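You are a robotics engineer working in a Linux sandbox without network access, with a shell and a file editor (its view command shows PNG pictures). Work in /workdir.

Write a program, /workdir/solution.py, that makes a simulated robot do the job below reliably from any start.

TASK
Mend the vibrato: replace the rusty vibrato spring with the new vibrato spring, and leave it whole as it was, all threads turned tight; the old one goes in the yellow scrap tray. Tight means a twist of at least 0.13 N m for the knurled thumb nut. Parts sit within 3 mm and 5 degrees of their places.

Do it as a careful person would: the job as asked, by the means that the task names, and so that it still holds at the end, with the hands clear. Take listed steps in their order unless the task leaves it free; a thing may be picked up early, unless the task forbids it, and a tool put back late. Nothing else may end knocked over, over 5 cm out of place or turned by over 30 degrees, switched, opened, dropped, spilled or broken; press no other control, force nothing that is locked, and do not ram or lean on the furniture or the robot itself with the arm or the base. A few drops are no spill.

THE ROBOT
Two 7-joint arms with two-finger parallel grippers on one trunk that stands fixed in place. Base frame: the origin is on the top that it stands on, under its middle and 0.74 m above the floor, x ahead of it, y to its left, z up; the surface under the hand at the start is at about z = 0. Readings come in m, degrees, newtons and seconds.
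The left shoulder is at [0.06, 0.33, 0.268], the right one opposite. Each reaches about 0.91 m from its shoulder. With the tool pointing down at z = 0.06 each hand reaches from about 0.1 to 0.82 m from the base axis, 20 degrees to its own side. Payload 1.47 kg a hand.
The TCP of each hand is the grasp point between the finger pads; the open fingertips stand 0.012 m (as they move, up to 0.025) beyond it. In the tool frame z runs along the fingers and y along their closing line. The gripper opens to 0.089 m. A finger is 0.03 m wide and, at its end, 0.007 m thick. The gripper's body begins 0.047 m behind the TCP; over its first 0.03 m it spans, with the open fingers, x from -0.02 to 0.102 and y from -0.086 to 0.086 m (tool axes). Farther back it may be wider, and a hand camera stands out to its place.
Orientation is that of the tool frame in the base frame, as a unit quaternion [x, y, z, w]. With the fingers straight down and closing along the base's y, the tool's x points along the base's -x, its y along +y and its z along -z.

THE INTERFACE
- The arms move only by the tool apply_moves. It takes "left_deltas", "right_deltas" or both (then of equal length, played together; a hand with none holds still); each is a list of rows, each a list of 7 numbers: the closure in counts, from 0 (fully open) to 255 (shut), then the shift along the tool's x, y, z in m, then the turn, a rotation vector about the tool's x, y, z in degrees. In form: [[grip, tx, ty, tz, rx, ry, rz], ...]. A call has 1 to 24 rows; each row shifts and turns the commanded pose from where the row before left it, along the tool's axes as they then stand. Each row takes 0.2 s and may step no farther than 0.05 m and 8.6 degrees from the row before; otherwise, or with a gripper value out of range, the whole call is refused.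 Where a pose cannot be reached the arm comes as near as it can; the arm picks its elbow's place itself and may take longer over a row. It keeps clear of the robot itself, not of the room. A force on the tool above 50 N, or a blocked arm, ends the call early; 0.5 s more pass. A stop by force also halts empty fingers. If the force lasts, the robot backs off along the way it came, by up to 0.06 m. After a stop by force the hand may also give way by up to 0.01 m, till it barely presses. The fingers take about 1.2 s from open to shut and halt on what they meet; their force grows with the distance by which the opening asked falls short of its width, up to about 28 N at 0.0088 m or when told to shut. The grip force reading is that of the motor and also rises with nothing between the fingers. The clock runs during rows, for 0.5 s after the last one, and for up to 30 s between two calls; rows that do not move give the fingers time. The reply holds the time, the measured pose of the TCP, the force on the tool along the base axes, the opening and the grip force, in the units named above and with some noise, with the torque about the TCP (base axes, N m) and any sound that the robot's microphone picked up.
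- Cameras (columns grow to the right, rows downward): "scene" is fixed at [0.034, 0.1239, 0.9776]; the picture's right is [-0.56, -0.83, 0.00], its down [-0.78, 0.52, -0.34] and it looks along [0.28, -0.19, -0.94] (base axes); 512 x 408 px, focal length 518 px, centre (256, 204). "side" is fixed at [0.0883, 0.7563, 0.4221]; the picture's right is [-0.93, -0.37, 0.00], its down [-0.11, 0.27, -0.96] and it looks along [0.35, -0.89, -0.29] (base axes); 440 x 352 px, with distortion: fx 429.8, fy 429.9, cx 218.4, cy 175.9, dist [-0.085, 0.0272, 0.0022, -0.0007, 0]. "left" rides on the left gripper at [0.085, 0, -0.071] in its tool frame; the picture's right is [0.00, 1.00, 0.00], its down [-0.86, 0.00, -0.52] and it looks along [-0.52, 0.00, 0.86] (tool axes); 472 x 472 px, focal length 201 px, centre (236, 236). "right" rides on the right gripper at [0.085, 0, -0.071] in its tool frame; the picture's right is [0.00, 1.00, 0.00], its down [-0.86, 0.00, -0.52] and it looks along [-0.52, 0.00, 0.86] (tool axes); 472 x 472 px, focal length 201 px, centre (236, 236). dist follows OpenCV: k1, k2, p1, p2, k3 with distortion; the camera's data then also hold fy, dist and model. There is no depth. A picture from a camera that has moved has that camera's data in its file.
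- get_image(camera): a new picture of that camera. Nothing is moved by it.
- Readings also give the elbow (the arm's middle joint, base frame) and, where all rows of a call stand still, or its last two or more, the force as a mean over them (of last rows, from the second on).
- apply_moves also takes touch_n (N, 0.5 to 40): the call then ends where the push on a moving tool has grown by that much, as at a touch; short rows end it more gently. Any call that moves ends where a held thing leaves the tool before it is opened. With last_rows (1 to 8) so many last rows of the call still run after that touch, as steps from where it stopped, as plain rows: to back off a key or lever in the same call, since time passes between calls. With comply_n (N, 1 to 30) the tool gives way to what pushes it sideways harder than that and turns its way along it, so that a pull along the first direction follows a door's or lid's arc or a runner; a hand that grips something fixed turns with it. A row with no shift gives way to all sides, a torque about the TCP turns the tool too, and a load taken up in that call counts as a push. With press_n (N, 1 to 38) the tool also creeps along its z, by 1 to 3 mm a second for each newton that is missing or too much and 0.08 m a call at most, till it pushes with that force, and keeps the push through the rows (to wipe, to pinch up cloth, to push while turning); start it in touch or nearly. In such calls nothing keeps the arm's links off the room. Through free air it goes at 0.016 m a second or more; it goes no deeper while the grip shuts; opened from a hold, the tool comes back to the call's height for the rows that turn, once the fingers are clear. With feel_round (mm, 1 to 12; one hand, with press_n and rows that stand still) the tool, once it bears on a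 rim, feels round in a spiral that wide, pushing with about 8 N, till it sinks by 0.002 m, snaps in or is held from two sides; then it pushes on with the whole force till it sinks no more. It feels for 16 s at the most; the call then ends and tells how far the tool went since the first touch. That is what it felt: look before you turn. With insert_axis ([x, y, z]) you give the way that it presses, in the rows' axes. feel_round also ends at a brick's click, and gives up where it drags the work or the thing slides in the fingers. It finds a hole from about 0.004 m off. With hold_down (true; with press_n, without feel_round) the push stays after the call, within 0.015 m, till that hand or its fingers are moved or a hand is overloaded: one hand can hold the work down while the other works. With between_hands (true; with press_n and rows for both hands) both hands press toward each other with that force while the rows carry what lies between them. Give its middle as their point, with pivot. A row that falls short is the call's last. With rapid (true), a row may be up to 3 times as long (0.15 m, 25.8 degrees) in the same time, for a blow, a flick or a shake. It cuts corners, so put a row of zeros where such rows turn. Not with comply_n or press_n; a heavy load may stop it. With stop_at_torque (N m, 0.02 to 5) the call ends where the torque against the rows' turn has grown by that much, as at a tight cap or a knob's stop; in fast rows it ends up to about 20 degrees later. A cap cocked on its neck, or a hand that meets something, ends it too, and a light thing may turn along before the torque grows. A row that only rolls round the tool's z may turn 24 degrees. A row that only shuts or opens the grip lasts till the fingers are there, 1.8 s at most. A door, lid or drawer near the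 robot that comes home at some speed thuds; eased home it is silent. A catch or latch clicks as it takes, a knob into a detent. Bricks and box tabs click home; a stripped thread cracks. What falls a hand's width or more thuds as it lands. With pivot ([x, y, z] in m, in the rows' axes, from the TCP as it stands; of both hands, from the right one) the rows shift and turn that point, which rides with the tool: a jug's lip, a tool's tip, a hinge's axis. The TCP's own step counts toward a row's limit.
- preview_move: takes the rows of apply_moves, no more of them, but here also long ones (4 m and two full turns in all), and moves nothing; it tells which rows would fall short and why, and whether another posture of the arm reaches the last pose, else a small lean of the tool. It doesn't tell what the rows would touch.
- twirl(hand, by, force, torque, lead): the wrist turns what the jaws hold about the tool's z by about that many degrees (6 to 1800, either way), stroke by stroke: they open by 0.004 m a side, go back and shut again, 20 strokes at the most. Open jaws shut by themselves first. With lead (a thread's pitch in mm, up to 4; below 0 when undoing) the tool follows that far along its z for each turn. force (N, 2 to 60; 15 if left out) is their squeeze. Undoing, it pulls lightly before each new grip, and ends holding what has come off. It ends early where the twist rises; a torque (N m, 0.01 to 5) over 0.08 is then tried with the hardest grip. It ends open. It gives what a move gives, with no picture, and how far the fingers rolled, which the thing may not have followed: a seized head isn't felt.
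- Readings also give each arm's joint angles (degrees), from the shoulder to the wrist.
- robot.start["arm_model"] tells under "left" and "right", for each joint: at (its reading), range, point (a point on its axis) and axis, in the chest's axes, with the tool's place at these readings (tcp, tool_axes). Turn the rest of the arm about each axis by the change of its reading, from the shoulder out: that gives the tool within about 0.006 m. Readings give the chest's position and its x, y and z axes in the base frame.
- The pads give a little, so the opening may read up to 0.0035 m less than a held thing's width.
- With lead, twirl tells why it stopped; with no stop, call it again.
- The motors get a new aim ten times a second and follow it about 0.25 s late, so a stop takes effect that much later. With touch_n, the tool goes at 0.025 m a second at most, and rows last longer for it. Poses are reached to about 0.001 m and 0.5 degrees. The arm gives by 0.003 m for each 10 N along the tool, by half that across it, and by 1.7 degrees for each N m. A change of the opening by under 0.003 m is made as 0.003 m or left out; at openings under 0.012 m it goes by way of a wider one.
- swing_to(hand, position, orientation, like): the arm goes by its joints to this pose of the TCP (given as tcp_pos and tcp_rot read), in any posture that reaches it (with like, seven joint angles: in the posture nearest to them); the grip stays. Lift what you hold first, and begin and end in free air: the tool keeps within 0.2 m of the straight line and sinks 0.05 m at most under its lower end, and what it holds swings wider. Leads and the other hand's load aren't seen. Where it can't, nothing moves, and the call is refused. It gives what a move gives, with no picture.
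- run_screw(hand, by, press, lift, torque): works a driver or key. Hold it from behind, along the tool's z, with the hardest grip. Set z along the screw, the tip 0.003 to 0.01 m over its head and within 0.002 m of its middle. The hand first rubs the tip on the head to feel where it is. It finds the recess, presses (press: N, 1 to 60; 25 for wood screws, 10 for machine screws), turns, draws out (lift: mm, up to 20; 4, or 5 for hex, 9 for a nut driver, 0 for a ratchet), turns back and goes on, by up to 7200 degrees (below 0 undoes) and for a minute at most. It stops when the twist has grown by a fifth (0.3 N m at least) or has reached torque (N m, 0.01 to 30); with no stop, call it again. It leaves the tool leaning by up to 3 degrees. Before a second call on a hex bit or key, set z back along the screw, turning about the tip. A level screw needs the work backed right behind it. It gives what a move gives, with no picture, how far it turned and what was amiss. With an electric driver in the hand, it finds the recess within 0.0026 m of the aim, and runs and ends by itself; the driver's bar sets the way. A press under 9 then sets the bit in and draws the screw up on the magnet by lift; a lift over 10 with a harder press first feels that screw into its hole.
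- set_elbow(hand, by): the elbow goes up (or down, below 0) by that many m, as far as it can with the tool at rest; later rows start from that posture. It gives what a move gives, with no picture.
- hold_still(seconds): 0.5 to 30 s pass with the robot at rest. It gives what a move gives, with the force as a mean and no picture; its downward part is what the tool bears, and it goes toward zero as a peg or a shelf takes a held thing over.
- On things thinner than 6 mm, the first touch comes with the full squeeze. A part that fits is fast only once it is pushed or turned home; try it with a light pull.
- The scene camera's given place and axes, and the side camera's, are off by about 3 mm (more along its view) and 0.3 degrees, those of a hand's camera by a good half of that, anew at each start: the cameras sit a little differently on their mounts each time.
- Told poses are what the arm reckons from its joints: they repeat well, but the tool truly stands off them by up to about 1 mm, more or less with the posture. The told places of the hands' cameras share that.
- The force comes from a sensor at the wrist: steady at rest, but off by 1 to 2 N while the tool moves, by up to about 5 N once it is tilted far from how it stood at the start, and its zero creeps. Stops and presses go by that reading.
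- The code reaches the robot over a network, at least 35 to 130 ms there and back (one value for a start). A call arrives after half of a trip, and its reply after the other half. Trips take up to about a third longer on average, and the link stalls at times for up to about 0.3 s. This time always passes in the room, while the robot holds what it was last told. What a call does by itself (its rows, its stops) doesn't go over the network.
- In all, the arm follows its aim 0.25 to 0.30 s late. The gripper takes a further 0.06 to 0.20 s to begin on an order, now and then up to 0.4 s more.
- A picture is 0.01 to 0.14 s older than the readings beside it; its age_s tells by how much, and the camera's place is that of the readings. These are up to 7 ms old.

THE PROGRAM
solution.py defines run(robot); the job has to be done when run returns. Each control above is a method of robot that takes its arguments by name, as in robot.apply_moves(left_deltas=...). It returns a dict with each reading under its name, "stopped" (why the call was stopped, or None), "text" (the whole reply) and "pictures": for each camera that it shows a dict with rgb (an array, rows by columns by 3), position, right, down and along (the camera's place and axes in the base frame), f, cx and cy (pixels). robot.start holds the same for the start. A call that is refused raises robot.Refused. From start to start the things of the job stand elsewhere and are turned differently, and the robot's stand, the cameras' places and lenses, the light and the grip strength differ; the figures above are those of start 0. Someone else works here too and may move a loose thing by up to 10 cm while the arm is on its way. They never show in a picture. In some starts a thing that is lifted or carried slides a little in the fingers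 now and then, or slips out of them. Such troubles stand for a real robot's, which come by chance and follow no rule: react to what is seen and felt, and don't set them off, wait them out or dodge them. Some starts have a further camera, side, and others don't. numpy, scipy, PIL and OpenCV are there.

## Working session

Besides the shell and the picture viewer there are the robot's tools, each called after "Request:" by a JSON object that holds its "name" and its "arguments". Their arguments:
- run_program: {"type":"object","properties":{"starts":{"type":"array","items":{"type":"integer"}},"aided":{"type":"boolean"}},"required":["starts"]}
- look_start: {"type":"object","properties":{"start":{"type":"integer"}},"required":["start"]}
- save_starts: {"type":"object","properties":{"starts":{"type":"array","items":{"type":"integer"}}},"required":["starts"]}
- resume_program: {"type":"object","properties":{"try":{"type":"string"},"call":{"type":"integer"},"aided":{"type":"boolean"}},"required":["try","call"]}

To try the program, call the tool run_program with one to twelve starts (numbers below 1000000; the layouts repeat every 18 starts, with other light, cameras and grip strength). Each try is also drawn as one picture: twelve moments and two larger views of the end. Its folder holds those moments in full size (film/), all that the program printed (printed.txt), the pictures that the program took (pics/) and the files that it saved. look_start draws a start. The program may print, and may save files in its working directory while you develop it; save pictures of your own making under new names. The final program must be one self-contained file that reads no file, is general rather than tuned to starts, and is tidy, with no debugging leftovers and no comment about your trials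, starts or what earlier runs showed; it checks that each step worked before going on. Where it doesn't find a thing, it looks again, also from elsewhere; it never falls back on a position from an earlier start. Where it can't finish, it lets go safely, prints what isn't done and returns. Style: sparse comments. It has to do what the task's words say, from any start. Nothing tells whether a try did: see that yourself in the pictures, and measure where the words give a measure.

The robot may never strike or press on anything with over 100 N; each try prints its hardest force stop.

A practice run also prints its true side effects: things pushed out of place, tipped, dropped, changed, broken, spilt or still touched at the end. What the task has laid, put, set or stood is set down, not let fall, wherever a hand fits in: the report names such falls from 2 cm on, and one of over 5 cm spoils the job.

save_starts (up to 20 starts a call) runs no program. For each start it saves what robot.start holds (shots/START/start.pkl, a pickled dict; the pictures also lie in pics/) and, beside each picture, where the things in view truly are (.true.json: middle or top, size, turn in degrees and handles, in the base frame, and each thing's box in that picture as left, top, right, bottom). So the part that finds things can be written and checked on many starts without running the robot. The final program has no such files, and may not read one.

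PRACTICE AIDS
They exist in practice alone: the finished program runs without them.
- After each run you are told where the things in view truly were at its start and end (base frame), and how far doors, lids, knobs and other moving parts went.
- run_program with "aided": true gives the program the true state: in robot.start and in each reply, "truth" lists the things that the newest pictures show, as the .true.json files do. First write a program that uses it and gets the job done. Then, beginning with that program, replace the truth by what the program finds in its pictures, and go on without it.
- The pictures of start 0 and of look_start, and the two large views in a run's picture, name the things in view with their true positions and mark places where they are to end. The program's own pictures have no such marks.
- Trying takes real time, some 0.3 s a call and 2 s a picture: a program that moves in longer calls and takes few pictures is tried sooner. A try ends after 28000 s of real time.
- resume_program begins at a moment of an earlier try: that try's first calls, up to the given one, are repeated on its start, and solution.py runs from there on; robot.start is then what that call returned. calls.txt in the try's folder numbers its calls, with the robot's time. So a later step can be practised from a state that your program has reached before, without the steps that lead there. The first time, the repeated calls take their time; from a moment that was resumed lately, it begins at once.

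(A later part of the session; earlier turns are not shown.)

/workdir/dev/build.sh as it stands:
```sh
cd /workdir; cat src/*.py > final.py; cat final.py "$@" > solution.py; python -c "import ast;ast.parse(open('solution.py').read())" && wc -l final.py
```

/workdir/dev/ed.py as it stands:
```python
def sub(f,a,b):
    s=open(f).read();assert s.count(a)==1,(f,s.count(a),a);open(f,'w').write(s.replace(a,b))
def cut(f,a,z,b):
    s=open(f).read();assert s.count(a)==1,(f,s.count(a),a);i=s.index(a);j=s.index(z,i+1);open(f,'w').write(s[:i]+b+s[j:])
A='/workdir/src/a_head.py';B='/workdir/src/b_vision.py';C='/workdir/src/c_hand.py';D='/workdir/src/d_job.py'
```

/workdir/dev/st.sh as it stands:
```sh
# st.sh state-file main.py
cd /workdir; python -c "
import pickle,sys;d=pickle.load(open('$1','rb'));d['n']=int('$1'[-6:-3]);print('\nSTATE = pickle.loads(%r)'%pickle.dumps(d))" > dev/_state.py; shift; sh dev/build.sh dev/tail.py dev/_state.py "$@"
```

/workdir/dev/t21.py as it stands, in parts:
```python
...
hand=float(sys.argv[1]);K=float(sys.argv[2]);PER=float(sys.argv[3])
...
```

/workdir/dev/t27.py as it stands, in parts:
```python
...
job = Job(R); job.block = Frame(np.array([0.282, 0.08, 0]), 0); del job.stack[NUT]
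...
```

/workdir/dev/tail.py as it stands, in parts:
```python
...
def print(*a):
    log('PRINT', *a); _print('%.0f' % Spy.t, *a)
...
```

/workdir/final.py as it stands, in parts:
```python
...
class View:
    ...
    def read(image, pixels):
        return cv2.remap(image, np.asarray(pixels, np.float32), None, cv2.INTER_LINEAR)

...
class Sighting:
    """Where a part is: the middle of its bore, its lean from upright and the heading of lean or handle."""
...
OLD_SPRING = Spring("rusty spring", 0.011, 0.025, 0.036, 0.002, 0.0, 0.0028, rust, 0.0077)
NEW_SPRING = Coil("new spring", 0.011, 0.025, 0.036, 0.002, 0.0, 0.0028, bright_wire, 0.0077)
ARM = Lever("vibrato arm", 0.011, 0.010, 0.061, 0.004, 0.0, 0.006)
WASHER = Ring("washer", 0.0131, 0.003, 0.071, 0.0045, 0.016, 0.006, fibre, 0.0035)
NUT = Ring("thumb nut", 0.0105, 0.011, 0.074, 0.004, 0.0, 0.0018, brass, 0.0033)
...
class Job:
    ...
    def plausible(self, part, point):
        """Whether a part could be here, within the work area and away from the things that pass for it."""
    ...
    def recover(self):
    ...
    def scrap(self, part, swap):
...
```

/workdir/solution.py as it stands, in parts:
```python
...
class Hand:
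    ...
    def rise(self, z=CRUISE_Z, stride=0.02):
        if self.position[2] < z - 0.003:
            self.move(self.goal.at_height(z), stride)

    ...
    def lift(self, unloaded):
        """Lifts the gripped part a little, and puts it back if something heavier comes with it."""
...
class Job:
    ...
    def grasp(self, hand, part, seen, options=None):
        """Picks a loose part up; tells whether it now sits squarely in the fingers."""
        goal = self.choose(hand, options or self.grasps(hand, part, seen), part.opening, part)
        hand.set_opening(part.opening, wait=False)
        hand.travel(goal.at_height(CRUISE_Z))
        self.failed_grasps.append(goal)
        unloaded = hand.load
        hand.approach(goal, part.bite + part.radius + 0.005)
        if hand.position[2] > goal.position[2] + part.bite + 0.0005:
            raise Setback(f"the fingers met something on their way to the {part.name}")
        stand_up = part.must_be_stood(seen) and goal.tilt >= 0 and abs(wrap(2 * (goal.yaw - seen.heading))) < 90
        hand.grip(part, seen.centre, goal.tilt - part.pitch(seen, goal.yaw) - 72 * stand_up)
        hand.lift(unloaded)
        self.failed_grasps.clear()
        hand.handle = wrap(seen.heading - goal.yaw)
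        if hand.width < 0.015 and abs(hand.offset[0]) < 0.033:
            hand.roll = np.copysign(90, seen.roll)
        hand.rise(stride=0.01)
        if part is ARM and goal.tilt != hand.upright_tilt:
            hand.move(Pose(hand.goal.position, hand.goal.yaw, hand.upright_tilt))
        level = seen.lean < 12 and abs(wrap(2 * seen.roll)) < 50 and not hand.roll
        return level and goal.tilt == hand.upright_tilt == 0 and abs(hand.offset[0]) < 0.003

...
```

Request:
{"name": "resume_program", "arguments": {"try": "050_start17", "call": 213, "aided": true}}

```text
start 17: the program ran to its end; ended at 615 s after 65 calls; force stops 0; side effects: none; picture: runs/052_start17/film.png
truly, at the start (base frame, m): new vibrato spring middle [0.193, -0.139, 0.011], turned 88.0 degrees; vibrato arm middle [0.282, 0.123, 0.066], turned -90.0 degrees; fibre washer middle [0.282, 0.08, 0.072], turned -90.0 degrees; knurled thumb nut middle [0.282, 0.08, 0.079], turned -90.0 degrees; rusty vibrato spring middle [0.282, 0.08, 0.048], turned -90.0 degrees; scrap tray top [0.303, -0.155, 0.016], turned -90.0 degrees; vibrato tailpiece middle [0.318, 0.08, 0.048], turned -90.0 degrees; grey work board middle [0.333, 0.09, 0.012], turned -90.0 degrees; vibrato leaflet middle [0.606, 0.083, 0.133], turned -93.0 degrees; yellow scrap tray middle [0.303, -0.155, 0.024], turned -90.0 degrees
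truly, at the end (base frame, m): new vibrato spring middle [0.413, -0.05, 0.025], turned -151.0 degrees; vibrato arm middle [0.392, 0.277, 0.017], turned -90.0 degrees; fibre washer middle [0.417, 0.157, 0.025], turned -161.0 degrees; knurled thumb nut middle [0.417, 0.154, 0.018], turned 90.0 degrees; rusty vibrato spring middle [0.302, -0.157, 0.027], turned 180.0 degrees; scrap tray top [0.303, -0.156, 0.016], turned -90.0 degrees; yellow scrap tray middle [0.303, -0.156, 0.024], turned -90.0 degrees; vibrato tailpiece middle [0.318, 0.08, 0.048], turned -90.0 degrees; grey work board middle [0.333, 0.09, 0.012], turned -90.0 degrees; vibrato leaflet middle [0.606, 0.083, 0.133], turned -93.0 degrees
553 the fingers met something on their way to the new spring
615 got
```

```bash
cd /workdir; cat > dev/m1.py <<'E'
def main(job):
    job.fallen[OLD_SPRING] = 1
    for _ in range(4):
        try:
            job.scrap(OLD_SPRING, False); print('scrapped'); break
        except Setback as e: print(e); job.recover()
E
sh dev/st.sh runs/050_start27/state_129.st dev/m1.py
```

```text
1493 final.py
```

Request:
{"name": "resume_program", "arguments": {"try": "050_start27", "call": 129, "aided": true}}

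```text
start 27: the program ran to its end; ended at 491 s after 82 calls; force stops 0; side effects: none; picture: runs/053_start27/film.png
truly, at the start (base frame, m): new vibrato spring middle [0.202, -0.096, 0.013], turned 15.0 degrees; vibrato arm middle [0.282, 0.123, 0.066], turned -90.0 degrees; fibre washer middle [0.282, 0.08, 0.072], turned -90.0 degrees; knurled thumb nut middle [0.282, 0.08, 0.079], turned -90.0 degrees; rusty vibrato spring middle [0.282, 0.08, 0.048], turned -90.0 degrees; scrap tray top [0.315, -0.151, 0.016], turned -77.0 degrees; vibrato tailpiece middle [0.318, 0.08, 0.048], turned -90.0 degrees; yellow scrap tray middle [0.315, -0.151, 0.024], turned -77.0 degrees; grey work board middle [0.333, 0.09, 0.012], turned -90.0 degrees; vibrato leaflet middle [0.609, 0.009, 0.133], turned -95.0 degrees
truly, at the end (base frame, m): new vibrato spring middle [0.202, -0.096, 0.013], turned 15.0 degrees; vibrato arm middle [0.391, 0.28, 0.017], turned -90.0 degrees; fibre washer middle [0.416, 0.153, 0.025], turned -153.0 degrees; knurled thumb nut middle [0.416, 0.152, 0.018], turned 90.0 degrees; rusty vibrato spring middle [0.314, -0.149, 0.027], turned 0.0 degrees; scrap tray top [0.315, -0.151, 0.016], turned -77.0 degrees; yellow scrap tray middle [0.315, -0.151, 0.024], turned -77.0 degrees; polishing cloth middle [0.196, -0.48, 0.018], its own corners [[0.13, -0.416, 0.001], [0.102, -0.496, 0.023], [0.252, -0.476, 0.001], [0.221, -0.374, 0.001]], 25% lying open; vibrato tailpiece middle [0.318, 0.081, 0.048], turned -90.0 degrees; grey work board middle [0.333, 0.09, 0.012], turned -90.0 degrees; vibrato leaflet middle [0.609, 0.009, 0.133], turned -95.0 degrees
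491 scrapped
```

```bash
cd /workdir; sh dev/st.sh runs/050_start20/state_099.st dev/m1.py
```

```text
1493 final.py
```

Request:
{"name": "resume_program", "arguments": {"try": "050_start20", "call": 99, "aided": true}}

```text
start 20: the program ran to its end; ended at 379 s after 34 calls; force stops 0; side effects: none; picture: runs/054_start20/film.png
truly, at the start (base frame, m): new vibrato spring middle [0.296, -0.081, 0.025], turned -116.0 degrees; vibrato arm middle [0.282, 0.123, 0.066], turned -90.0 degrees; fibre washer middle [0.282, 0.08, 0.072], turned -90.0 degrees; knurled thumb nut middle [0.282, 0.08, 0.079], turned -90.0 degrees; rusty vibrato spring middle [0.282, 0.08, 0.048], turned -90.0 degrees; scrap tray top [0.303, -0.155, 0.016], turned -90.0 degrees; vibrato tailpiece middle [0.318, 0.08, 0.048], turned -90.0 degrees; yellow scrap tray middle [0.303, -0.155, 0.024], turned -90.0 degrees; grey work board middle [0.333, 0.09, 0.012], turned -90.0 degrees; vibrato leaflet middle [0.623, 0.118, 0.133], turned -91.0 degrees
truly, at the end (base frame, m): new vibrato spring middle [0.296, -0.081, 0.025], turned -116.0 degrees; vibrato arm middle [0.391, 0.279, 0.017], turned -90.0 degrees; fibre washer middle [0.33, 0.1, 0.036], turned -90.0 degrees; knurled thumb nut middle [0.417, 0.15, 0.018], turned 90.0 degrees; rusty vibrato spring middle [0.303, -0.15, 0.029], turned -74.0 degrees; scrap tray top [0.303, -0.155, 0.016], turned -90.0 degrees; yellow scrap tray middle [0.303, -0.155, 0.024], turned -90.0 degrees; polishing cloth middle [0.196, -0.48, 0.018], its own corners [[0.13, -0.416, 0.001], [0.101, -0.496, 0.023], [0.252, -0.476, 0.001], [0.221, -0.374, 0.001]], 25% lying open; vibrato tailpiece middle [0.318,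 0.08, 0.048], turned -90.0 degrees; grey work board middle [0.333, 0.09, 0.012], turned -90.0 degrees
379 scrapped
```

```bash
cd /workdir; sh dev/build.sh; cmp final.py solution.py && echo clean; python -m pyflakes solution.py 2>&1 | head -5; awk 'length>120' solution.py | wc -l; grep -n -i -E "truth|pickle|open\(|start [0-9]|trial|debug" solution.py | cut -c1-110; python - <<'E'
exec(open('/workdir/dev/t27.py').read().split("for c, lean, head")[0])
job.loose[NUT] = Sighting(np.array([0.418, 0.151, 0.0175]), quality=1); job.loose[WASHER] = Sighting(np.array([0.417, 0.152, 0.0245]), quality=1)
print('rusty at parked washer', job.plausible(OLD_SPRING, np.array([0.4194, 0.1495, 0.0275])), '| washer on nut', job.plausible(WASHER, np.array([0.417, 0.152, 0.0245])),
      '| arm far outside', job.plausible(ARM, np.array([0.448, 0.656, 0.02])), '| new spring', job.plausible(NEW_SPRING, np.array([0.086, -0.164, 0.013])))
E
grep -n "#" solution.py | grep -v -- "----" | cut -c1-130; sed -n '/def way_out/,/def unstack/p' solution.py
```

```text
1493 final.py
clean
python3.13: No module named pyflakes
0
103:                for trial in (best + step, best - step):
104:                    value = score(trial)
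106:                        best, top = trial, value
rusty at parked washer False | washer on nut True | arm far outside False | new spring True
12:CRUISE_Z = 0.132    # at this height of the TCP a held part clears the stud
13:ASKEW = 4.0         # degrees by which the fitted arm may point off
14:TIP = 0.025         # from the TCP to the tips of the nearly shut fingers
279:# The vibrato's frame has its origin under the stud and its y along the handle.
315:    roll: float = 0.0   # of the arm, about its handle
323:    seat: float     # height of its underside on the stud
324:    bite: float     # how far the fingertips reach past its middle
325:    squeeze: float  # the opening asked to hold it
326:    snag: float     # the least by which it stays high when it misses its seat
839:# Boxes (x0, x1, y0, y1, top) in the vibrato's frame; later ones lie over earlier ones.
851:MEETING = np.array([0.35, 0.0, 0.33])   # where the hands pass the arm to each other
862:        self.fallen = {}    # parts that are out of place, with the number of failed attempts to get them
910:            # A finger inside the tray would take its wall along with the part.
1279:            # On the nut the washer stands clear of the board and is easy to grip again.
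    def way_out(self, part, seen):
        """The shift along its support that brings a part into the most open place nearby."""
        grid = grid_round(seen.centre, 0.08, 0, 0.003)
        rise = self.heights(grid, part) - (seen.centre[2] - part.reach_down(seen))
        walls, spread = grid[rise > 0.004], 0.3 * rise[rise > 0.004].clip(0, 0.04)

        def worth(shift):
            path = flat(seen.centre) + np.linspace(0, 1, 10)[:, None] * shift
            distances = np.linalg.norm(walls - path[:, None], axis=-1)
            overlaps = (part.radius - distances).clip(0).sum(1)
            sinks = self.heights(path, part).min() < seen.centre[2] - part.reach_down(seen) - 0.004
            clearance = np.min(distances[-1] - spread, initial=0.033)
            return clearance - 0.15 * np.linalg.norm(shift) - 2 * (overlaps.max() - overlaps[0]) - 0.008 * sinks

        return max((length * direction(heading) for length in (0.015, 0.03, 0.045) for heading in range(0, 360, 15)),
                   key=worth)

    def draw_out(self, hand, part, seen):
        """Slides a part out of a tight place, with the shut fingertips on top of it."""
        top, shift = seen.centre + UP * (part.reach_down(seen) + TIP), self.way_out(part, seen)
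        options = []
        for yaw, along, across in product(range(0, 360, 15), (0, -0.006, 0.006, -0.011, 0.011), (0, -0.005, 0.005)):
            pose = hand.pose(top + turned([along, across, 0], yaw), yaw)
            scrape = -min(self.room(Pose(pose.position + share * shift, yaw), 0, part).min() for share in (0.5, 1))
            options.append((pose, 500 * abs(along) + 1000 * abs(across) + 5000 * max(0, scrape)))
        goal = self.choose(hand, options, 0, part)
        hand.set_opening(0, wait=False)
        hand.travel(goal.at_height(CRUISE_Z))
        if hand.approach(goal.at_height(top[2] - 0.007), 0.017) and hand.position[2] < top[2] + 0.003:
            hand.wipe(shift)
            seen.centre = seen.centre + shift
        hand.rise()

    def expose(self, part, swap):
        """Finds a loose part, and draws it out where no grip has room or several have failed."""
        hand, seen = self.find(part, swap)
        for attempt in range(0 if part is ARM else 3):
            room = max(self.room(pose, part.opening, part).min() for pose, _ in self.grasps(hand, part, seen))
            if room > -0.005 and (attempt or self.failures(seen) % 3 != 2):
                break
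            self.draw_out(hand, part, seen)
            hand, seen = self.find(part, swap)
        return hand, seen

    def unstack(self, part):
```

```bash
cd /workdir; cat > dev/e7.py <<'E'
exec(open('dev/ed.py').read())
sub(D, '''        hand.lift(unloaded)
        self.failed_grasps.clear()
        hand.handle''', '''        hand.handle''')
sub(D, '''        hand.rise(stride=0.01)
        if part is ARM and goal.tilt''', '''        hand.lift(unloaded)
        self.failed_grasps.clear()
        hand.rise(stride=0.01)
        if part is ARM and goal.tilt''')
E
python dev/e7.py; sh dev/build.sh; cp solution.py dev/cand_055.py; md5sum solution.py
```

```text
1493 final.py
a0b3ba953bbd0a14bce6bcbae58f1318  solution.py
```

Request:
{"name": "run_program", "arguments": {"starts": [124,125,126,127,128,129,130,131,132,133,134,135]}}

```text
start 124: the program ran to its end; ended at 685 s after 231 calls; force stops 0; side effects: none; picture: runs/055_start124/film.png
truly, at the start (base frame, m): new vibrato spring middle [0.347, -0.078, 0.025], turned 136.0 degrees; vibrato arm middle [0.282, 0.123, 0.066], turned -90.0 degrees; fibre washer middle [0.282, 0.08, 0.072], turned -90.0 degrees; knurled thumb nut middle [0.282, 0.08, 0.079], turned -90.0 degrees; rusty vibrato spring middle [0.282, 0.08, 0.048], turned -90.0 degrees; scrap tray top [0.235, -0.153, 0.016], turned 153.0 degrees; vibrato leaflet middle [0.619, 0.096, 0.133], turned -87.0 degrees; vibrato tailpiece middle [0.318, 0.08, 0.048], turned -90.0 degrees; grey work board middle [0.333, 0.09, 0.012], turned -90.0 degrees; yellow scrap tray middle [0.235, -0.153, 0.024], turned 153.0 degrees
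truly, at the end (base frame, m): new vibrato spring middle [0.281, 0.081, 0.048], turned 135.0 degrees; vibrato arm middle [0.282, 0.124, 0.066], turned -90.0 degrees; fibre washer middle [0.282, 0.081, 0.072], turned -90.0 degrees; knurled thumb nut middle [0.282, 0.08, 0.079], turned 77.0 degrees; rusty vibrato spring middle [0.233, -0.153, 0.029], turned -90.0 degrees; scrap tray top [0.235, -0.153, 0.016], turned 153.0 degrees; polishing cloth middle [0.196, -0.48, 0.018], its own corners [[0.13, -0.416, 0.001], [0.102, -0.496, 0.023], [0.252, -0.476, 0.001], [0.221, -0.374, 0.001]], 25% lying open; yellow scrap tray middle [0.235, -0.153, 0.024], turned 153.0 degrees; folded red t-shirt middle [0.172, -0.742, 0.029], turned -89.0 degrees; folded red t-shirt middle [0.179, -0.739, 0.009], turned -91.0 degrees
Setback: the vibrato arm slipped out of the fingers.
The vibrato is mended.

start 125: the program ran to its end; ended at 743 s after 257 calls; force stops 0; side effects: none; picture: runs/055_start125/film.png
truly, at the start (base frame, m): new vibrato spring middle [0.193, -0.138, 0.011], turned 88.0 degrees; vibrato arm middle [0.282, 0.123, 0.066], turned -90.0 degrees; fibre washer middle [0.282, 0.08, 0.072], turned -90.0 degrees; knurled thumb nut middle [0.282, 0.08, 0.079], turned -90.0 degrees; rusty vibrato spring middle [0.282, 0.08, 0.048], turned -90.0 degrees; scrap tray top [0.303, -0.155, 0.016], turned -90.0 degrees; yellow scrap tray middle [0.303, -0.155, 0.024], turned -90.0 degrees; vibrato tailpiece middle [0.318, 0.08, 0.048], turned -90.0 degrees; grey work board middle [0.333, 0.09, 0.012], turned -90.0 degrees; vibrato leaflet middle [0.606, 0.084, 0.133], turned -93.0 degrees
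truly, at the end (base frame, m): new vibrato spring middle [0.281, 0.082, 0.048], turned -165.0 degrees; vibrato arm middle [0.281, 0.124, 0.066], turned -90.0 degrees; fibre washer middle [0.282, 0.081, 0.072], turned -90.0 degrees; knurled thumb nut middle [0.282, 0.081, 0.079], turned 77.0 degrees; rusty vibrato spring middle [0.305, -0.154, 0.029], turned -74.0 degrees; scrap tray top [0.303, -0.154, 0.016], turned -90.0 degrees; polishing cloth middle [0.196, -0.48, 0.018], its own corners [[0.13, -0.416, 0.001], [0.102, -0.496, 0.023], [0.252, -0.476, 0.001], [0.221, -0.374, 0.001]], 25% lying open; yellow scrap tray middle [0.303, -0.154, 0.024], turned -90.0 degrees; folded red t-shirt middle [0.172, -0.742, 0.029], turned -89.0 degrees; folded red t-shirt middle [0.179, -0.739, 0.009], turned -91.0 degrees
Setback: the thumb nut did not go onto the stud.
The vibrato is mended.

start 126: the program ran to its end; ended at 688 s after 223 calls; force stops 0; side effects: none; picture: runs/055_start126/film.png
truly, at the start (base frame, m): new vibrato spring middle [0.208, -0.142, 0.013], turned -145.0 degrees; vibrato arm middle [0.282, 0.073, 0.066], turned -90.0 degrees; fibre washer middle [0.282, 0.03, 0.072], turned -90.0 degrees; knurled thumb nut middle [0.282, 0.03, 0.079], turned -90.0 degrees; rusty vibrato spring middle [0.282, 0.03, 0.048], turned -90.0 degrees; scrap tray top [0.303, -0.205, 0.016], turned -90.0 degrees; vibrato leaflet middle [0.608, 0.068, 0.133], turned -85.0 degrees; vibrato tailpiece middle [0.318, 0.03, 0.048], turned -90.0 degrees; grey work board middle [0.333, 0.04, 0.012], turned -90.0 degrees; yellow scrap tray middle [0.303, -0.205, 0.024], turned -90.0 degrees
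truly, at the end (base frame, m): new vibrato spring middle [0.282, 0.03, 0.048], turned -147.0 degrees; vibrato arm middle [0.282, 0.074, 0.066], turned -91.0 degrees; fibre washer middle [0.281, 0.03, 0.072], turned -91.0 degrees; knurled thumb nut middle [0.281, 0.031, 0.079], turned 77.0 degrees; rusty vibrato spring middle [0.303, -0.206, 0.029], turned -90.0 degrees; scrap tray top [0.303, -0.205, 0.016], turned -90.0 degrees; polishing cloth middle [0.196, -0.53, 0.018], its own corners [[0.13, -0.466, 0.001], [0.102, -0.546, 0.023], [0.252, -0.526, 0.001], [0.221, -0.424, 0.001]], 25% lying open; yellow scrap tray middle [0.303, -0.205, 0.024], turned -90.0 degrees
Setback: the grip missed the new spring.
The vibrato is mended.

start 127: the program ran to its end; ended at 665 s after 212 calls; force stops 0; side effects: none; picture: runs/055_start127/film.png
truly, at the start (base frame, m): new vibrato spring middle [0.126, -0.115, 0.013], turned -8.0 degrees; vibrato arm middle [0.232, 0.073, 0.066], turned -90.0 degrees; fibre washer middle [0.232, 0.03, 0.072], turned -90.0 degrees; knurled thumb nut middle [0.232, 0.03, 0.079], turned -90.0 degrees; rusty vibrato spring middle [0.232, 0.03, 0.048], turned -90.0 degrees; scrap tray top [0.253, -0.205, 0.016], turned -90.0 degrees; vibrato leaflet middle [0.568, 0.077, 0.133], turned -89.0 degrees; yellow scrap tray middle [0.253, -0.205, 0.024], turned -90.0 degrees; vibrato tailpiece middle [0.268, 0.03, 0.048], turned -90.0 degrees; grey work board middle [0.283, 0.04, 0.012], turned -90.0 degrees
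truly, at the end (base frame, m): new vibrato spring middle [0.231, 0.03, 0.048], turned -9.0 degrees; vibrato arm middle [0.232, 0.074, 0.066], turned -91.0 degrees; fibre washer middle [0.232, 0.03, 0.072], turned -90.0 degrees; knurled thumb nut middle [0.232, 0.031, 0.079], turned 76.0 degrees; rusty vibrato spring middle [0.253, -0.206, 0.029], turned -90.0 degrees; scrap tray top [0.253, -0.205, 0.016], turned -90.0 degrees; polishing cloth middle [0.146, -0.53, 0.018], its own corners [[0.08, -0.466, 0.001], [0.052, -0.546, 0.023], [0.202, -0.526, 0.001], [0.171, -0.424, 0.001]], 25% lying open; yellow scrap tray middle [0.253, -0.205, 0.024], turned -90.0 degrees
The vibrato is mended.

start 128: the program ran to its end; ended at 663 s after 212 calls; force stops 0; side effects: none; picture: runs/055_start128/film.png
truly, at the start (base frame, m): new vibrato spring middle [0.296, -0.081, 0.025], turned -116.0 degrees; vibrato arm middle [0.282, 0.123, 0.066], turned -90.0 degrees; fibre washer middle [0.282, 0.08, 0.072], turned -90.0 degrees; knurled thumb nut middle [0.282, 0.08, 0.079], turned -90.0 degrees; rusty vibrato spring middle [0.282, 0.08, 0.048], turned -90.0 degrees; scrap tray top [0.303, -0.155, 0.016], turned -90.0 degrees; vibrato leaflet middle [0.623, 0.118, 0.133], turned -91.0 degrees; vibrato tailpiece middle [0.318, 0.08, 0.048], turned -90.0 degrees; yellow scrap tray middle [0.303, -0.155, 0.024], turned -90.0 degrees; grey work board middle [0.333, 0.09, 0.012], turned -90.0 degrees
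truly, at the end (base frame, m): new vibrato spring middle [0.282, 0.08, 0.048], turned -115.0 degrees; vibrato arm middle [0.282, 0.124, 0.066], turned -90.0 degrees; fibre washer middle [0.282, 0.08, 0.072], turned -90.0 degrees; knurled thumb nut middle [0.282, 0.081, 0.079], turned 76.0 degrees; rusty vibrato spring middle [0.304, -0.155, 0.029], turned -90.0 degrees; scrap tray top [0.303, -0.155, 0.016], turned -90.0 degrees; polishing cloth middle [0.196, -0.48, 0.018], its own corners [[0.13, -0.416, 0.001], [0.102, -0.496, 0.023], [0.252, -0.476, 0.001], [0.221, -0.374, 0.001]], 25% lying open; yellow scrap tray middle [0.303, -0.155, 0.024], turned -90.0 degrees; folded red t-shirt middle [0.172, -0.742, 0.029], turned -89.0 degrees; folded red t-shirt middle [0.179, -0.739, 0.009], turned -91.0 degrees
The vibrato is mended.

start 129: the program ran to its end; ended at 672 s after 219 calls; force stops 0; side effects: none; picture: runs/055_start129/film.png
truly, at the start (base frame, m): new vibrato spring middle [0.236, -0.175, 0.025], turned 178.0 degrees; vibrato arm middle [0.232, 0.023, 0.066], turned -90.0 degrees; fibre washer middle [0.232, -0.02, 0.072], turned -90.0 degrees; knurled thumb nut middle [0.232, -0.02, 0.079], turned -90.0 degrees; rusty vibrato spring middle [0.232, -0.02, 0.048], turned -90.0 degrees; scrap tray top [0.253, -0.255, 0.016], turned -90.0 degrees; vibrato leaflet middle [0.555, 0.027, 0.133], turned -90.0 degrees; vibrato tailpiece middle [0.268, -0.02, 0.048], turned -90.0 degrees; grey work board middle [0.283, -0.01, 0.012], turned -90.0 degrees; yellow scrap tray middle [0.253, -0.255, 0.024], turned -90.0 degrees; polishing cloth middle [0.146, -0.58, 0.018], its own corners [[0.08, -0.516, 0.001], [0.052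, -0.596, 0.023], [0.202, -0.576, 0.001], [0.171, -0.474, 0.001]], 25% lying open
truly, at the end (base frame, m): new vibrato spring middle [0.234, -0.015, 0.048], turned 178.0 degrees; vibrato arm middle [0.234, 0.028, 0.066], turned -90.0 degrees; fibre washer middle [0.234, -0.016, 0.072], turned -90.0 degrees; knurled thumb nut middle [0.233, -0.015, 0.079], turned 77.0 degrees; rusty vibrato spring middle [0.255, -0.251, 0.029], turned -90.0 degrees; scrap tray top [0.254, -0.251, 0.016], turned -90.0 degrees; polishing cloth middle [0.146, -0.58, 0.018], its own corners [[0.08, -0.516, 0.001], [0.052, -0.596, 0.023], [0.202, -0.576, 0.001], [0.171, -0.474, 0.001]], 25% lying open; yellow scrap tray middle [0.254, -0.251, 0.024], turned -90.0 degrees
Setback: the grip missed the vibrato arm.
The vibrato is mended.

start 130: the program ran to its end; ended at 696 s after 254 calls; force stops 0; side effects: none; picture: runs/055_start130/film.png
truly, at the start (base frame, m): new vibrato spring middle [0.086, -0.164, 0.013], turned -6.0 degrees; vibrato arm middle [0.182, 0.073, 0.066], turned -90.0 degrees; fibre washer middle [0.182, 0.03, 0.072], turned -90.0 degrees; knurled thumb nut middle [0.182, 0.03, 0.079], turned -90.0 degrees; rusty vibrato spring middle [0.182, 0.03, 0.048], turned -90.0 degrees; scrap tray top [0.203, -0.205, 0.016], turned -90.0 degrees; vibrato leaflet middle [0.521, -0.041, 0.133], turned -91.0 degrees; vibrato tailpiece middle [0.218, 0.03, 0.048], turned -90.0 degrees; grey work board middle [0.233, 0.04, 0.012], turned -90.0 degrees; yellow scrap tray middle [0.203, -0.205, 0.024], turned -90.0 degrees
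truly, at the end (base frame, m): vibrato arm middle [0.182, 0.074, 0.066], turned -91.0 degrees; fibre washer middle [0.182, 0.03, 0.072], turned -89.0 degrees; knurled thumb nut middle [0.182, 0.03, 0.079], turned 56.0 degrees; rusty vibrato spring middle [0.203, -0.206, 0.029], turned -91.0 degrees; scrap tray top [0.203, -0.205, 0.016], turned -90.0 degrees; polishing cloth middle [0.096, -0.53, 0.018], its own corners [[0.03, -0.466, 0.001], [0.001, -0.546, 0.023], [0.152, -0.526, 0.001], [0.121, -0.424, 0.001]], 25% lying open; yellow scrap tray middle [0.203, -0.205, 0.024], turned -90.0 degrees
Setback: the left hand has no way to get at the new spring.
The vibrato is mended.

start 131: the program ran to its end; ended at 643 s after 209 calls; force stops 0; side effects: none; picture: runs/055_start131/film.png
truly, at the start (base frame, m): new vibrato spring middle [0.336, -0.076, 0.025], turned 45.0 degrees; vibrato arm middle [0.282, 0.123, 0.066], turned -90.0 degrees; fibre washer middle [0.282, 0.08, 0.072], turned -90.0 degrees; knurled thumb nut middle [0.282, 0.08, 0.079], turned -90.0 degrees; rusty vibrato spring middle [0.282, 0.08, 0.048], turned -90.0 degrees; scrap tray top [0.303, -0.155, 0.016], turned -90.0 degrees; yellow scrap tray middle [0.303, -0.155, 0.024], turned -90.0 degrees; vibrato leaflet middle [0.609, 0.093, 0.133], turned -86.0 degrees; vibrato tailpiece middle [0.318, 0.08, 0.048], turned -90.0 degrees; grey work board middle [0.333, 0.09, 0.012], turned -90.0 degrees
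truly, at the end (base frame, m): new vibrato spring middle [0.282, 0.08, 0.048], turned 45.0 degrees; vibrato arm middle [0.282, 0.124, 0.066], turned -90.0 degrees; fibre washer middle [0.282, 0.08, 0.072], turned -91.0 degrees; knurled thumb nut middle [0.282, 0.081, 0.079], turned 77.0 degrees; rusty vibrato spring middle [0.303, -0.155, 0.029], turned -90.0 degrees; scrap tray top [0.303, -0.155, 0.016], turned -90.0 degrees; polishing cloth middle [0.196, -0.48, 0.018], its own corners [[0.13, -0.416, 0.001], [0.102, -0.496, 0.023], [0.252, -0.476, 0.001], [0.221, -0.374, 0.001]], 25% lying open; yellow scrap tray middle [0.303, -0.155, 0.024], turned -90.0 degrees; folded red t-shirt middle [0.172, -0.742, 0.029], turned -89.0 degrees; folded red t-shirt middle [0.179, -0.739, 0.009], turned -91.0 degrees
The vibrato is mended.

start 132: the program ran to its end; ended at 668 s after 226 calls; force stops 0; side effects: none; picture: runs/055_start132/film.png
truly, at the start (base frame, m): new vibrato spring middle [0.21, -0.14, 0.013], turned 62.0 degrees; vibrato arm middle [0.282, 0.073, 0.066], turned -90.0 degrees; fibre washer middle [0.282, 0.03, 0.072], turned -90.0 degrees; knurled thumb nut middle [0.282, 0.03, 0.079], turned -90.0 degrees; rusty vibrato spring middle [0.282, 0.03, 0.048], turned -90.0 degrees; scrap tray top [0.303, -0.205, 0.016], turned -90.0 degrees; vibrato tailpiece middle [0.318, 0.03, 0.048], turned -90.0 degrees; vibrato leaflet middle [0.605, 0.07, 0.133], turned -94.0 degrees; yellow scrap tray middle [0.303, -0.205, 0.024], turned -90.0 degrees; grey work board middle [0.333, 0.04, 0.012], turned -90.0 degrees
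truly, at the end (base frame, m): vibrato arm middle [0.283, 0.074, 0.066], turned -91.0 degrees; fibre washer middle [0.282, 0.031, 0.072], turned -90.0 degrees; knurled thumb nut middle [0.282, 0.031, 0.079], turned 76.0 degrees; rusty vibrato spring middle [0.303, -0.205, 0.029], turned -90.0 degrees; scrap tray top [0.303, -0.205, 0.016], turned -90.0 degrees; polishing cloth middle [0.196, -0.53, 0.018], its own corners [[0.13, -0.466, 0.001], [0.102, -0.546, 0.023], [0.252, -0.526, 0.001], [0.221, -0.424, 0.001]], 25% lying open; yellow scrap tray middle [0.303, -0.205, 0.024], turned -90.0 degrees
The vibrato is mended.

start 133: the program ran to its end; ended at 738 s after 266 calls; force stops 1, the hardest at 50 N; side effects: none; picture: runs/055_start133/film.png
truly, at the start (base frame, m): new vibrato spring middle [0.178, -0.085, 0.013], turned -14.0 degrees; vibrato arm middle [0.282, 0.123, 0.066], turned -90.0 degrees; fibre washer middle [0.282, 0.08, 0.072], turned -90.0 degrees; knurled thumb nut middle [0.282, 0.08, 0.079], turned -90.0 degrees; rusty vibrato spring middle [0.282, 0.08, 0.048], turned -90.0 degrees; scrap tray top [0.303, -0.155, 0.016], turned -90.0 degrees; vibrato tailpiece middle [0.318, 0.08, 0.048], turned -90.0 degrees; yellow scrap tray middle [0.303, -0.155, 0.024], turned -90.0 degrees; vibrato leaflet middle [0.608, 0.081, 0.133], turned -85.0 degrees; grey work board middle [0.333, 0.09, 0.012], turned -90.0 degrees
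truly, at the end (base frame, m): new vibrato spring middle [0.279, 0.08, 0.048], turned 75.0 degrees; vibrato arm middle [0.28, 0.123, 0.066], turned -91.0 degrees; fibre washer middle [0.28, 0.08, 0.072], turned -91.0 degrees; knurled thumb nut middle [0.28, 0.08, 0.079], turned 76.0 degrees; rusty vibrato spring middle [0.301, -0.156, 0.029], turned -90.0 degrees; scrap tray top [0.301, -0.155, 0.016], turned -90.0 degrees; polishing cloth middle [0.196, -0.48, 0.018], its own corners [[0.13, -0.416, 0.001], [0.102, -0.496, 0.023], [0.252, -0.476, 0.001], [0.221, -0.374, 0.001]], 25% lying open; yellow scrap tray middle [0.301, -0.155, 0.024], turned -90.0 degrees; folded red t-shirt middle [0.172, -0.742, 0.029], turned -89.0 degrees; folded red t-shirt middle [0.179, -0.739, 0.009], turned -91.0 degrees
Setback: the grip missed the new spring.
Setback: the vibrato arm slipped out of the fingers.
The vibrato is mended.

start 134: the program ran to its end; ended at 664 s after 219 calls; force stops 0; side effects: none; picture: runs/055_start134/film.png
truly, at the start (base frame, m): new vibrato spring middle [0.259, -0.066, 0.025], turned -64.0 degrees; vibrato arm middle [0.282, 0.123, 0.066], turned -90.0 degrees; fibre washer middle [0.282, 0.08, 0.072], turned -90.0 degrees; knurled thumb nut middle [0.282, 0.08, 0.079], turned -90.0 degrees; rusty vibrato spring middle [0.282, 0.08, 0.048], turned -90.0 degrees; scrap tray top [0.264, -0.16, 0.016], turned -37.0 degrees; yellow scrap tray middle [0.264, -0.16, 0.024], turned -37.0 degrees; vibrato leaflet middle [0.615, -0.026, 0.133], turned -88.0 degrees; vibrato tailpiece middle [0.318, 0.08, 0.048], turned -90.0 degrees; grey work board middle [0.333, 0.09, 0.012], turned -90.0 degrees
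truly, at the end (base frame, m): new vibrato spring middle [0.281, 0.081, 0.048], turned -70.0 degrees; vibrato arm middle [0.283, 0.124, 0.066], turned -90.0 degrees; fibre washer middle [0.282, 0.08, 0.072], turned -90.0 degrees; knurled thumb nut middle [0.282, 0.081, 0.079], turned 77.0 degrees; rusty vibrato spring middle [0.263, -0.16, 0.029], turned -83.0 degrees; scrap tray top [0.264, -0.16, 0.016], turned -37.0 degrees; polishing cloth middle [0.196, -0.48, 0.018], its own corners [[0.13, -0.416, 0.001], [0.102, -0.496, 0.023], [0.252, -0.476, 0.001], [0.221, -0.374, 0.001]], 25% lying open; yellow scrap tray middle [0.264, -0.16, 0.024], turned -37.0 degrees; folded red t-shirt middle [0.172, -0.742, 0.029], turned -89.0 degrees; folded red t-shirt middle [0.179, -0.739, 0.009], turned -91.0 degrees
Setback: the grip missed the vibrato arm.
The vibrato is mended.

start 135: the program ran to its end; ended at 644 s after 210 calls; force stops 0; side effects: none; picture: runs/055_start135/film.png
truly, at the start (base frame, m): new vibrato spring middle [0.202, -0.096, 0.013], turned 15.0 degrees; vibrato arm middle [0.282, 0.123, 0.066], turned -90.0 degrees; fibre washer middle [0.282, 0.08, 0.072], turned -90.0 degrees; knurled thumb nut middle [0.282, 0.08, 0.079], turned -90.0 degrees; rusty vibrato spring middle [0.282, 0.08, 0.048], turned -90.0 degrees; scrap tray top [0.315, -0.151, 0.016], turned -77.0 degrees; yellow scrap tray middle [0.315, -0.151, 0.024], turned -77.0 degrees; vibrato tailpiece middle [0.318, 0.08, 0.048], turned -90.0 degrees; grey work board middle [0.333, 0.09, 0.012], turned -90.0 degrees; vibrato leaflet middle [0.609, 0.009, 0.133], turned -95.0 degrees
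truly, at the end (base frame, m): new vibrato spring middle [0.282, 0.08, 0.048], turned 105.0 degrees; vibrato arm middle [0.281, 0.123, 0.066], turned -90.0 degrees; fibre washer middle [0.281, 0.08, 0.072], turned -90.0 degrees; knurled thumb nut middle [0.281, 0.08, 0.079], turned 77.0 degrees; rusty vibrato spring middle [0.317, -0.151, 0.029], turned -90.0 degrees; scrap tray top [0.315, -0.151, 0.016], turned -77.0 degrees; polishing cloth middle [0.196, -0.48, 0.018], its own corners [[0.13, -0.416, 0.001], [0.102, -0.496, 0.023], [0.252, -0.476, 0.001], [0.221, -0.374, 0.001]], 25% lying open; yellow scrap tray middle [0.315, -0.151, 0.024], turned -77.0 degrees; folded red t-shirt middle [0.172, -0.742, 0.029], turned -89.0 degrees; folded red t-shirt middle [0.179, -0.739, 0.009], turned -91.0 degrees
The vibrato is mended.
```

```bash
cd /workdir && md5sum solution.py dev/cand_055.py && ls runs/055_start133 && cat runs/055_start133/printed.txt | tail -40 && grep -n -i -E "force|stop" runs/055_start133/calls.txt | head -40
```

```text
a0b3ba953bbd0a14bce6bcbae58f1318  solution.py
a0b3ba953bbd0a14bce6bcbae58f1318  dev/cand_055.py
calls.txt
film
film.png
pics
printed.txt
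solution.py
Setback: the grip missed the new spring.
Setback: the vibrato arm slipped out of the fingers.
The vibrato is mended.
```

View /workdir/runs/055_start130/film.png

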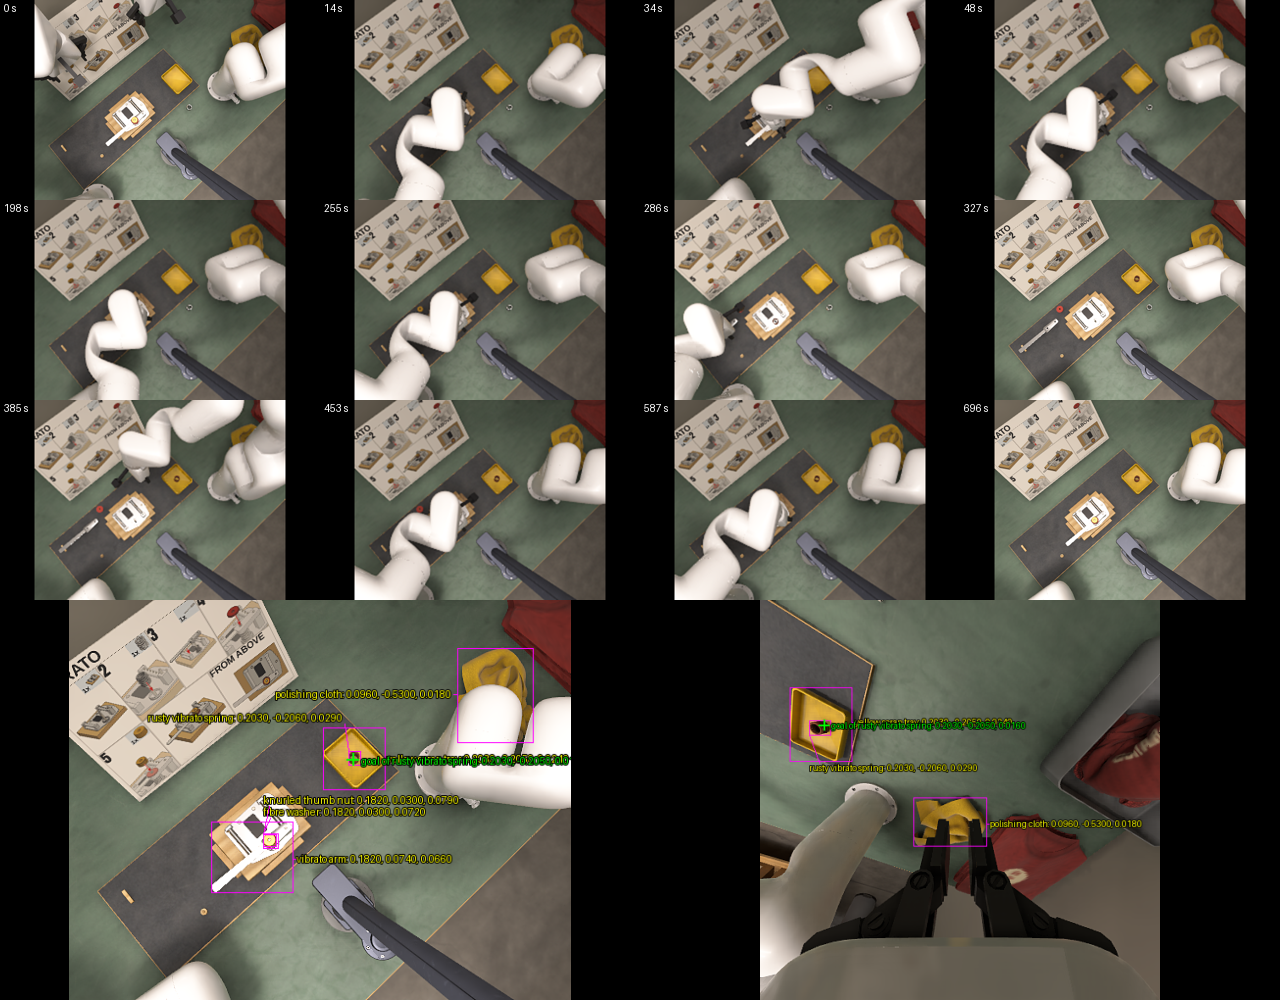

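```bash
cd /workdir && for s in 130 132; do echo == $s; ls runs/055_start$s/pics | grep png | tail -14; done; head -5 runs/055_start133/calls.txt; wc -l runs/055_start133/calls.txt; cat dev/pm.py
```

```text
== 130
181_right.png
190_left.png
192_left.png
203_left.png
213_left.png
219_left.png
221_left.png
232_left.png
239_left.png
245_left.png
247_left.png
250_left.png
260_left.png
275_left.png
== 132
154_right.png
163_left.png
166_left.png
176_left.png
185_left.png
191_left.png
193_left.png
204_left.png
211_left.png
217_left.png
219_left.png
222_left.png
232_left.png
246_left.png
1 2.8 s swing_to
2 5.8 s swing_to
3 5.9 s get_image
4 9.3 s apply_moves
5 9.4 s get_image
266 runs/055_start133/calls.txt
import sys,cv2,numpy as np
out,cols,size=sys.argv[1],int(sys.argv[2]),int(sys.argv[3]);ims=[]
for f in sys.argv[4:]:
    im=cv2.imread(f);s=size/max(im.shape[:2]);im=cv2.resize(im,None,fx=s,fy=s,interpolation=cv2.INTER_AREA)
    cv2.putText(im,f.split('start')[-1].replace('pics/','')[:-4],(3,14),0,0.5,(0,255,255),1);ims.append(im)
W=np.zeros((size*((len(ims)+cols-1)//cols),size*cols,3),np.uint8)
for k,i in enumerate(ims):W[k//cols*size:k//cols*size+i.shape[0],k%cols*size:k%cols*size+i.shape[1]]=i
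cv2.imwrite(out,W)
```

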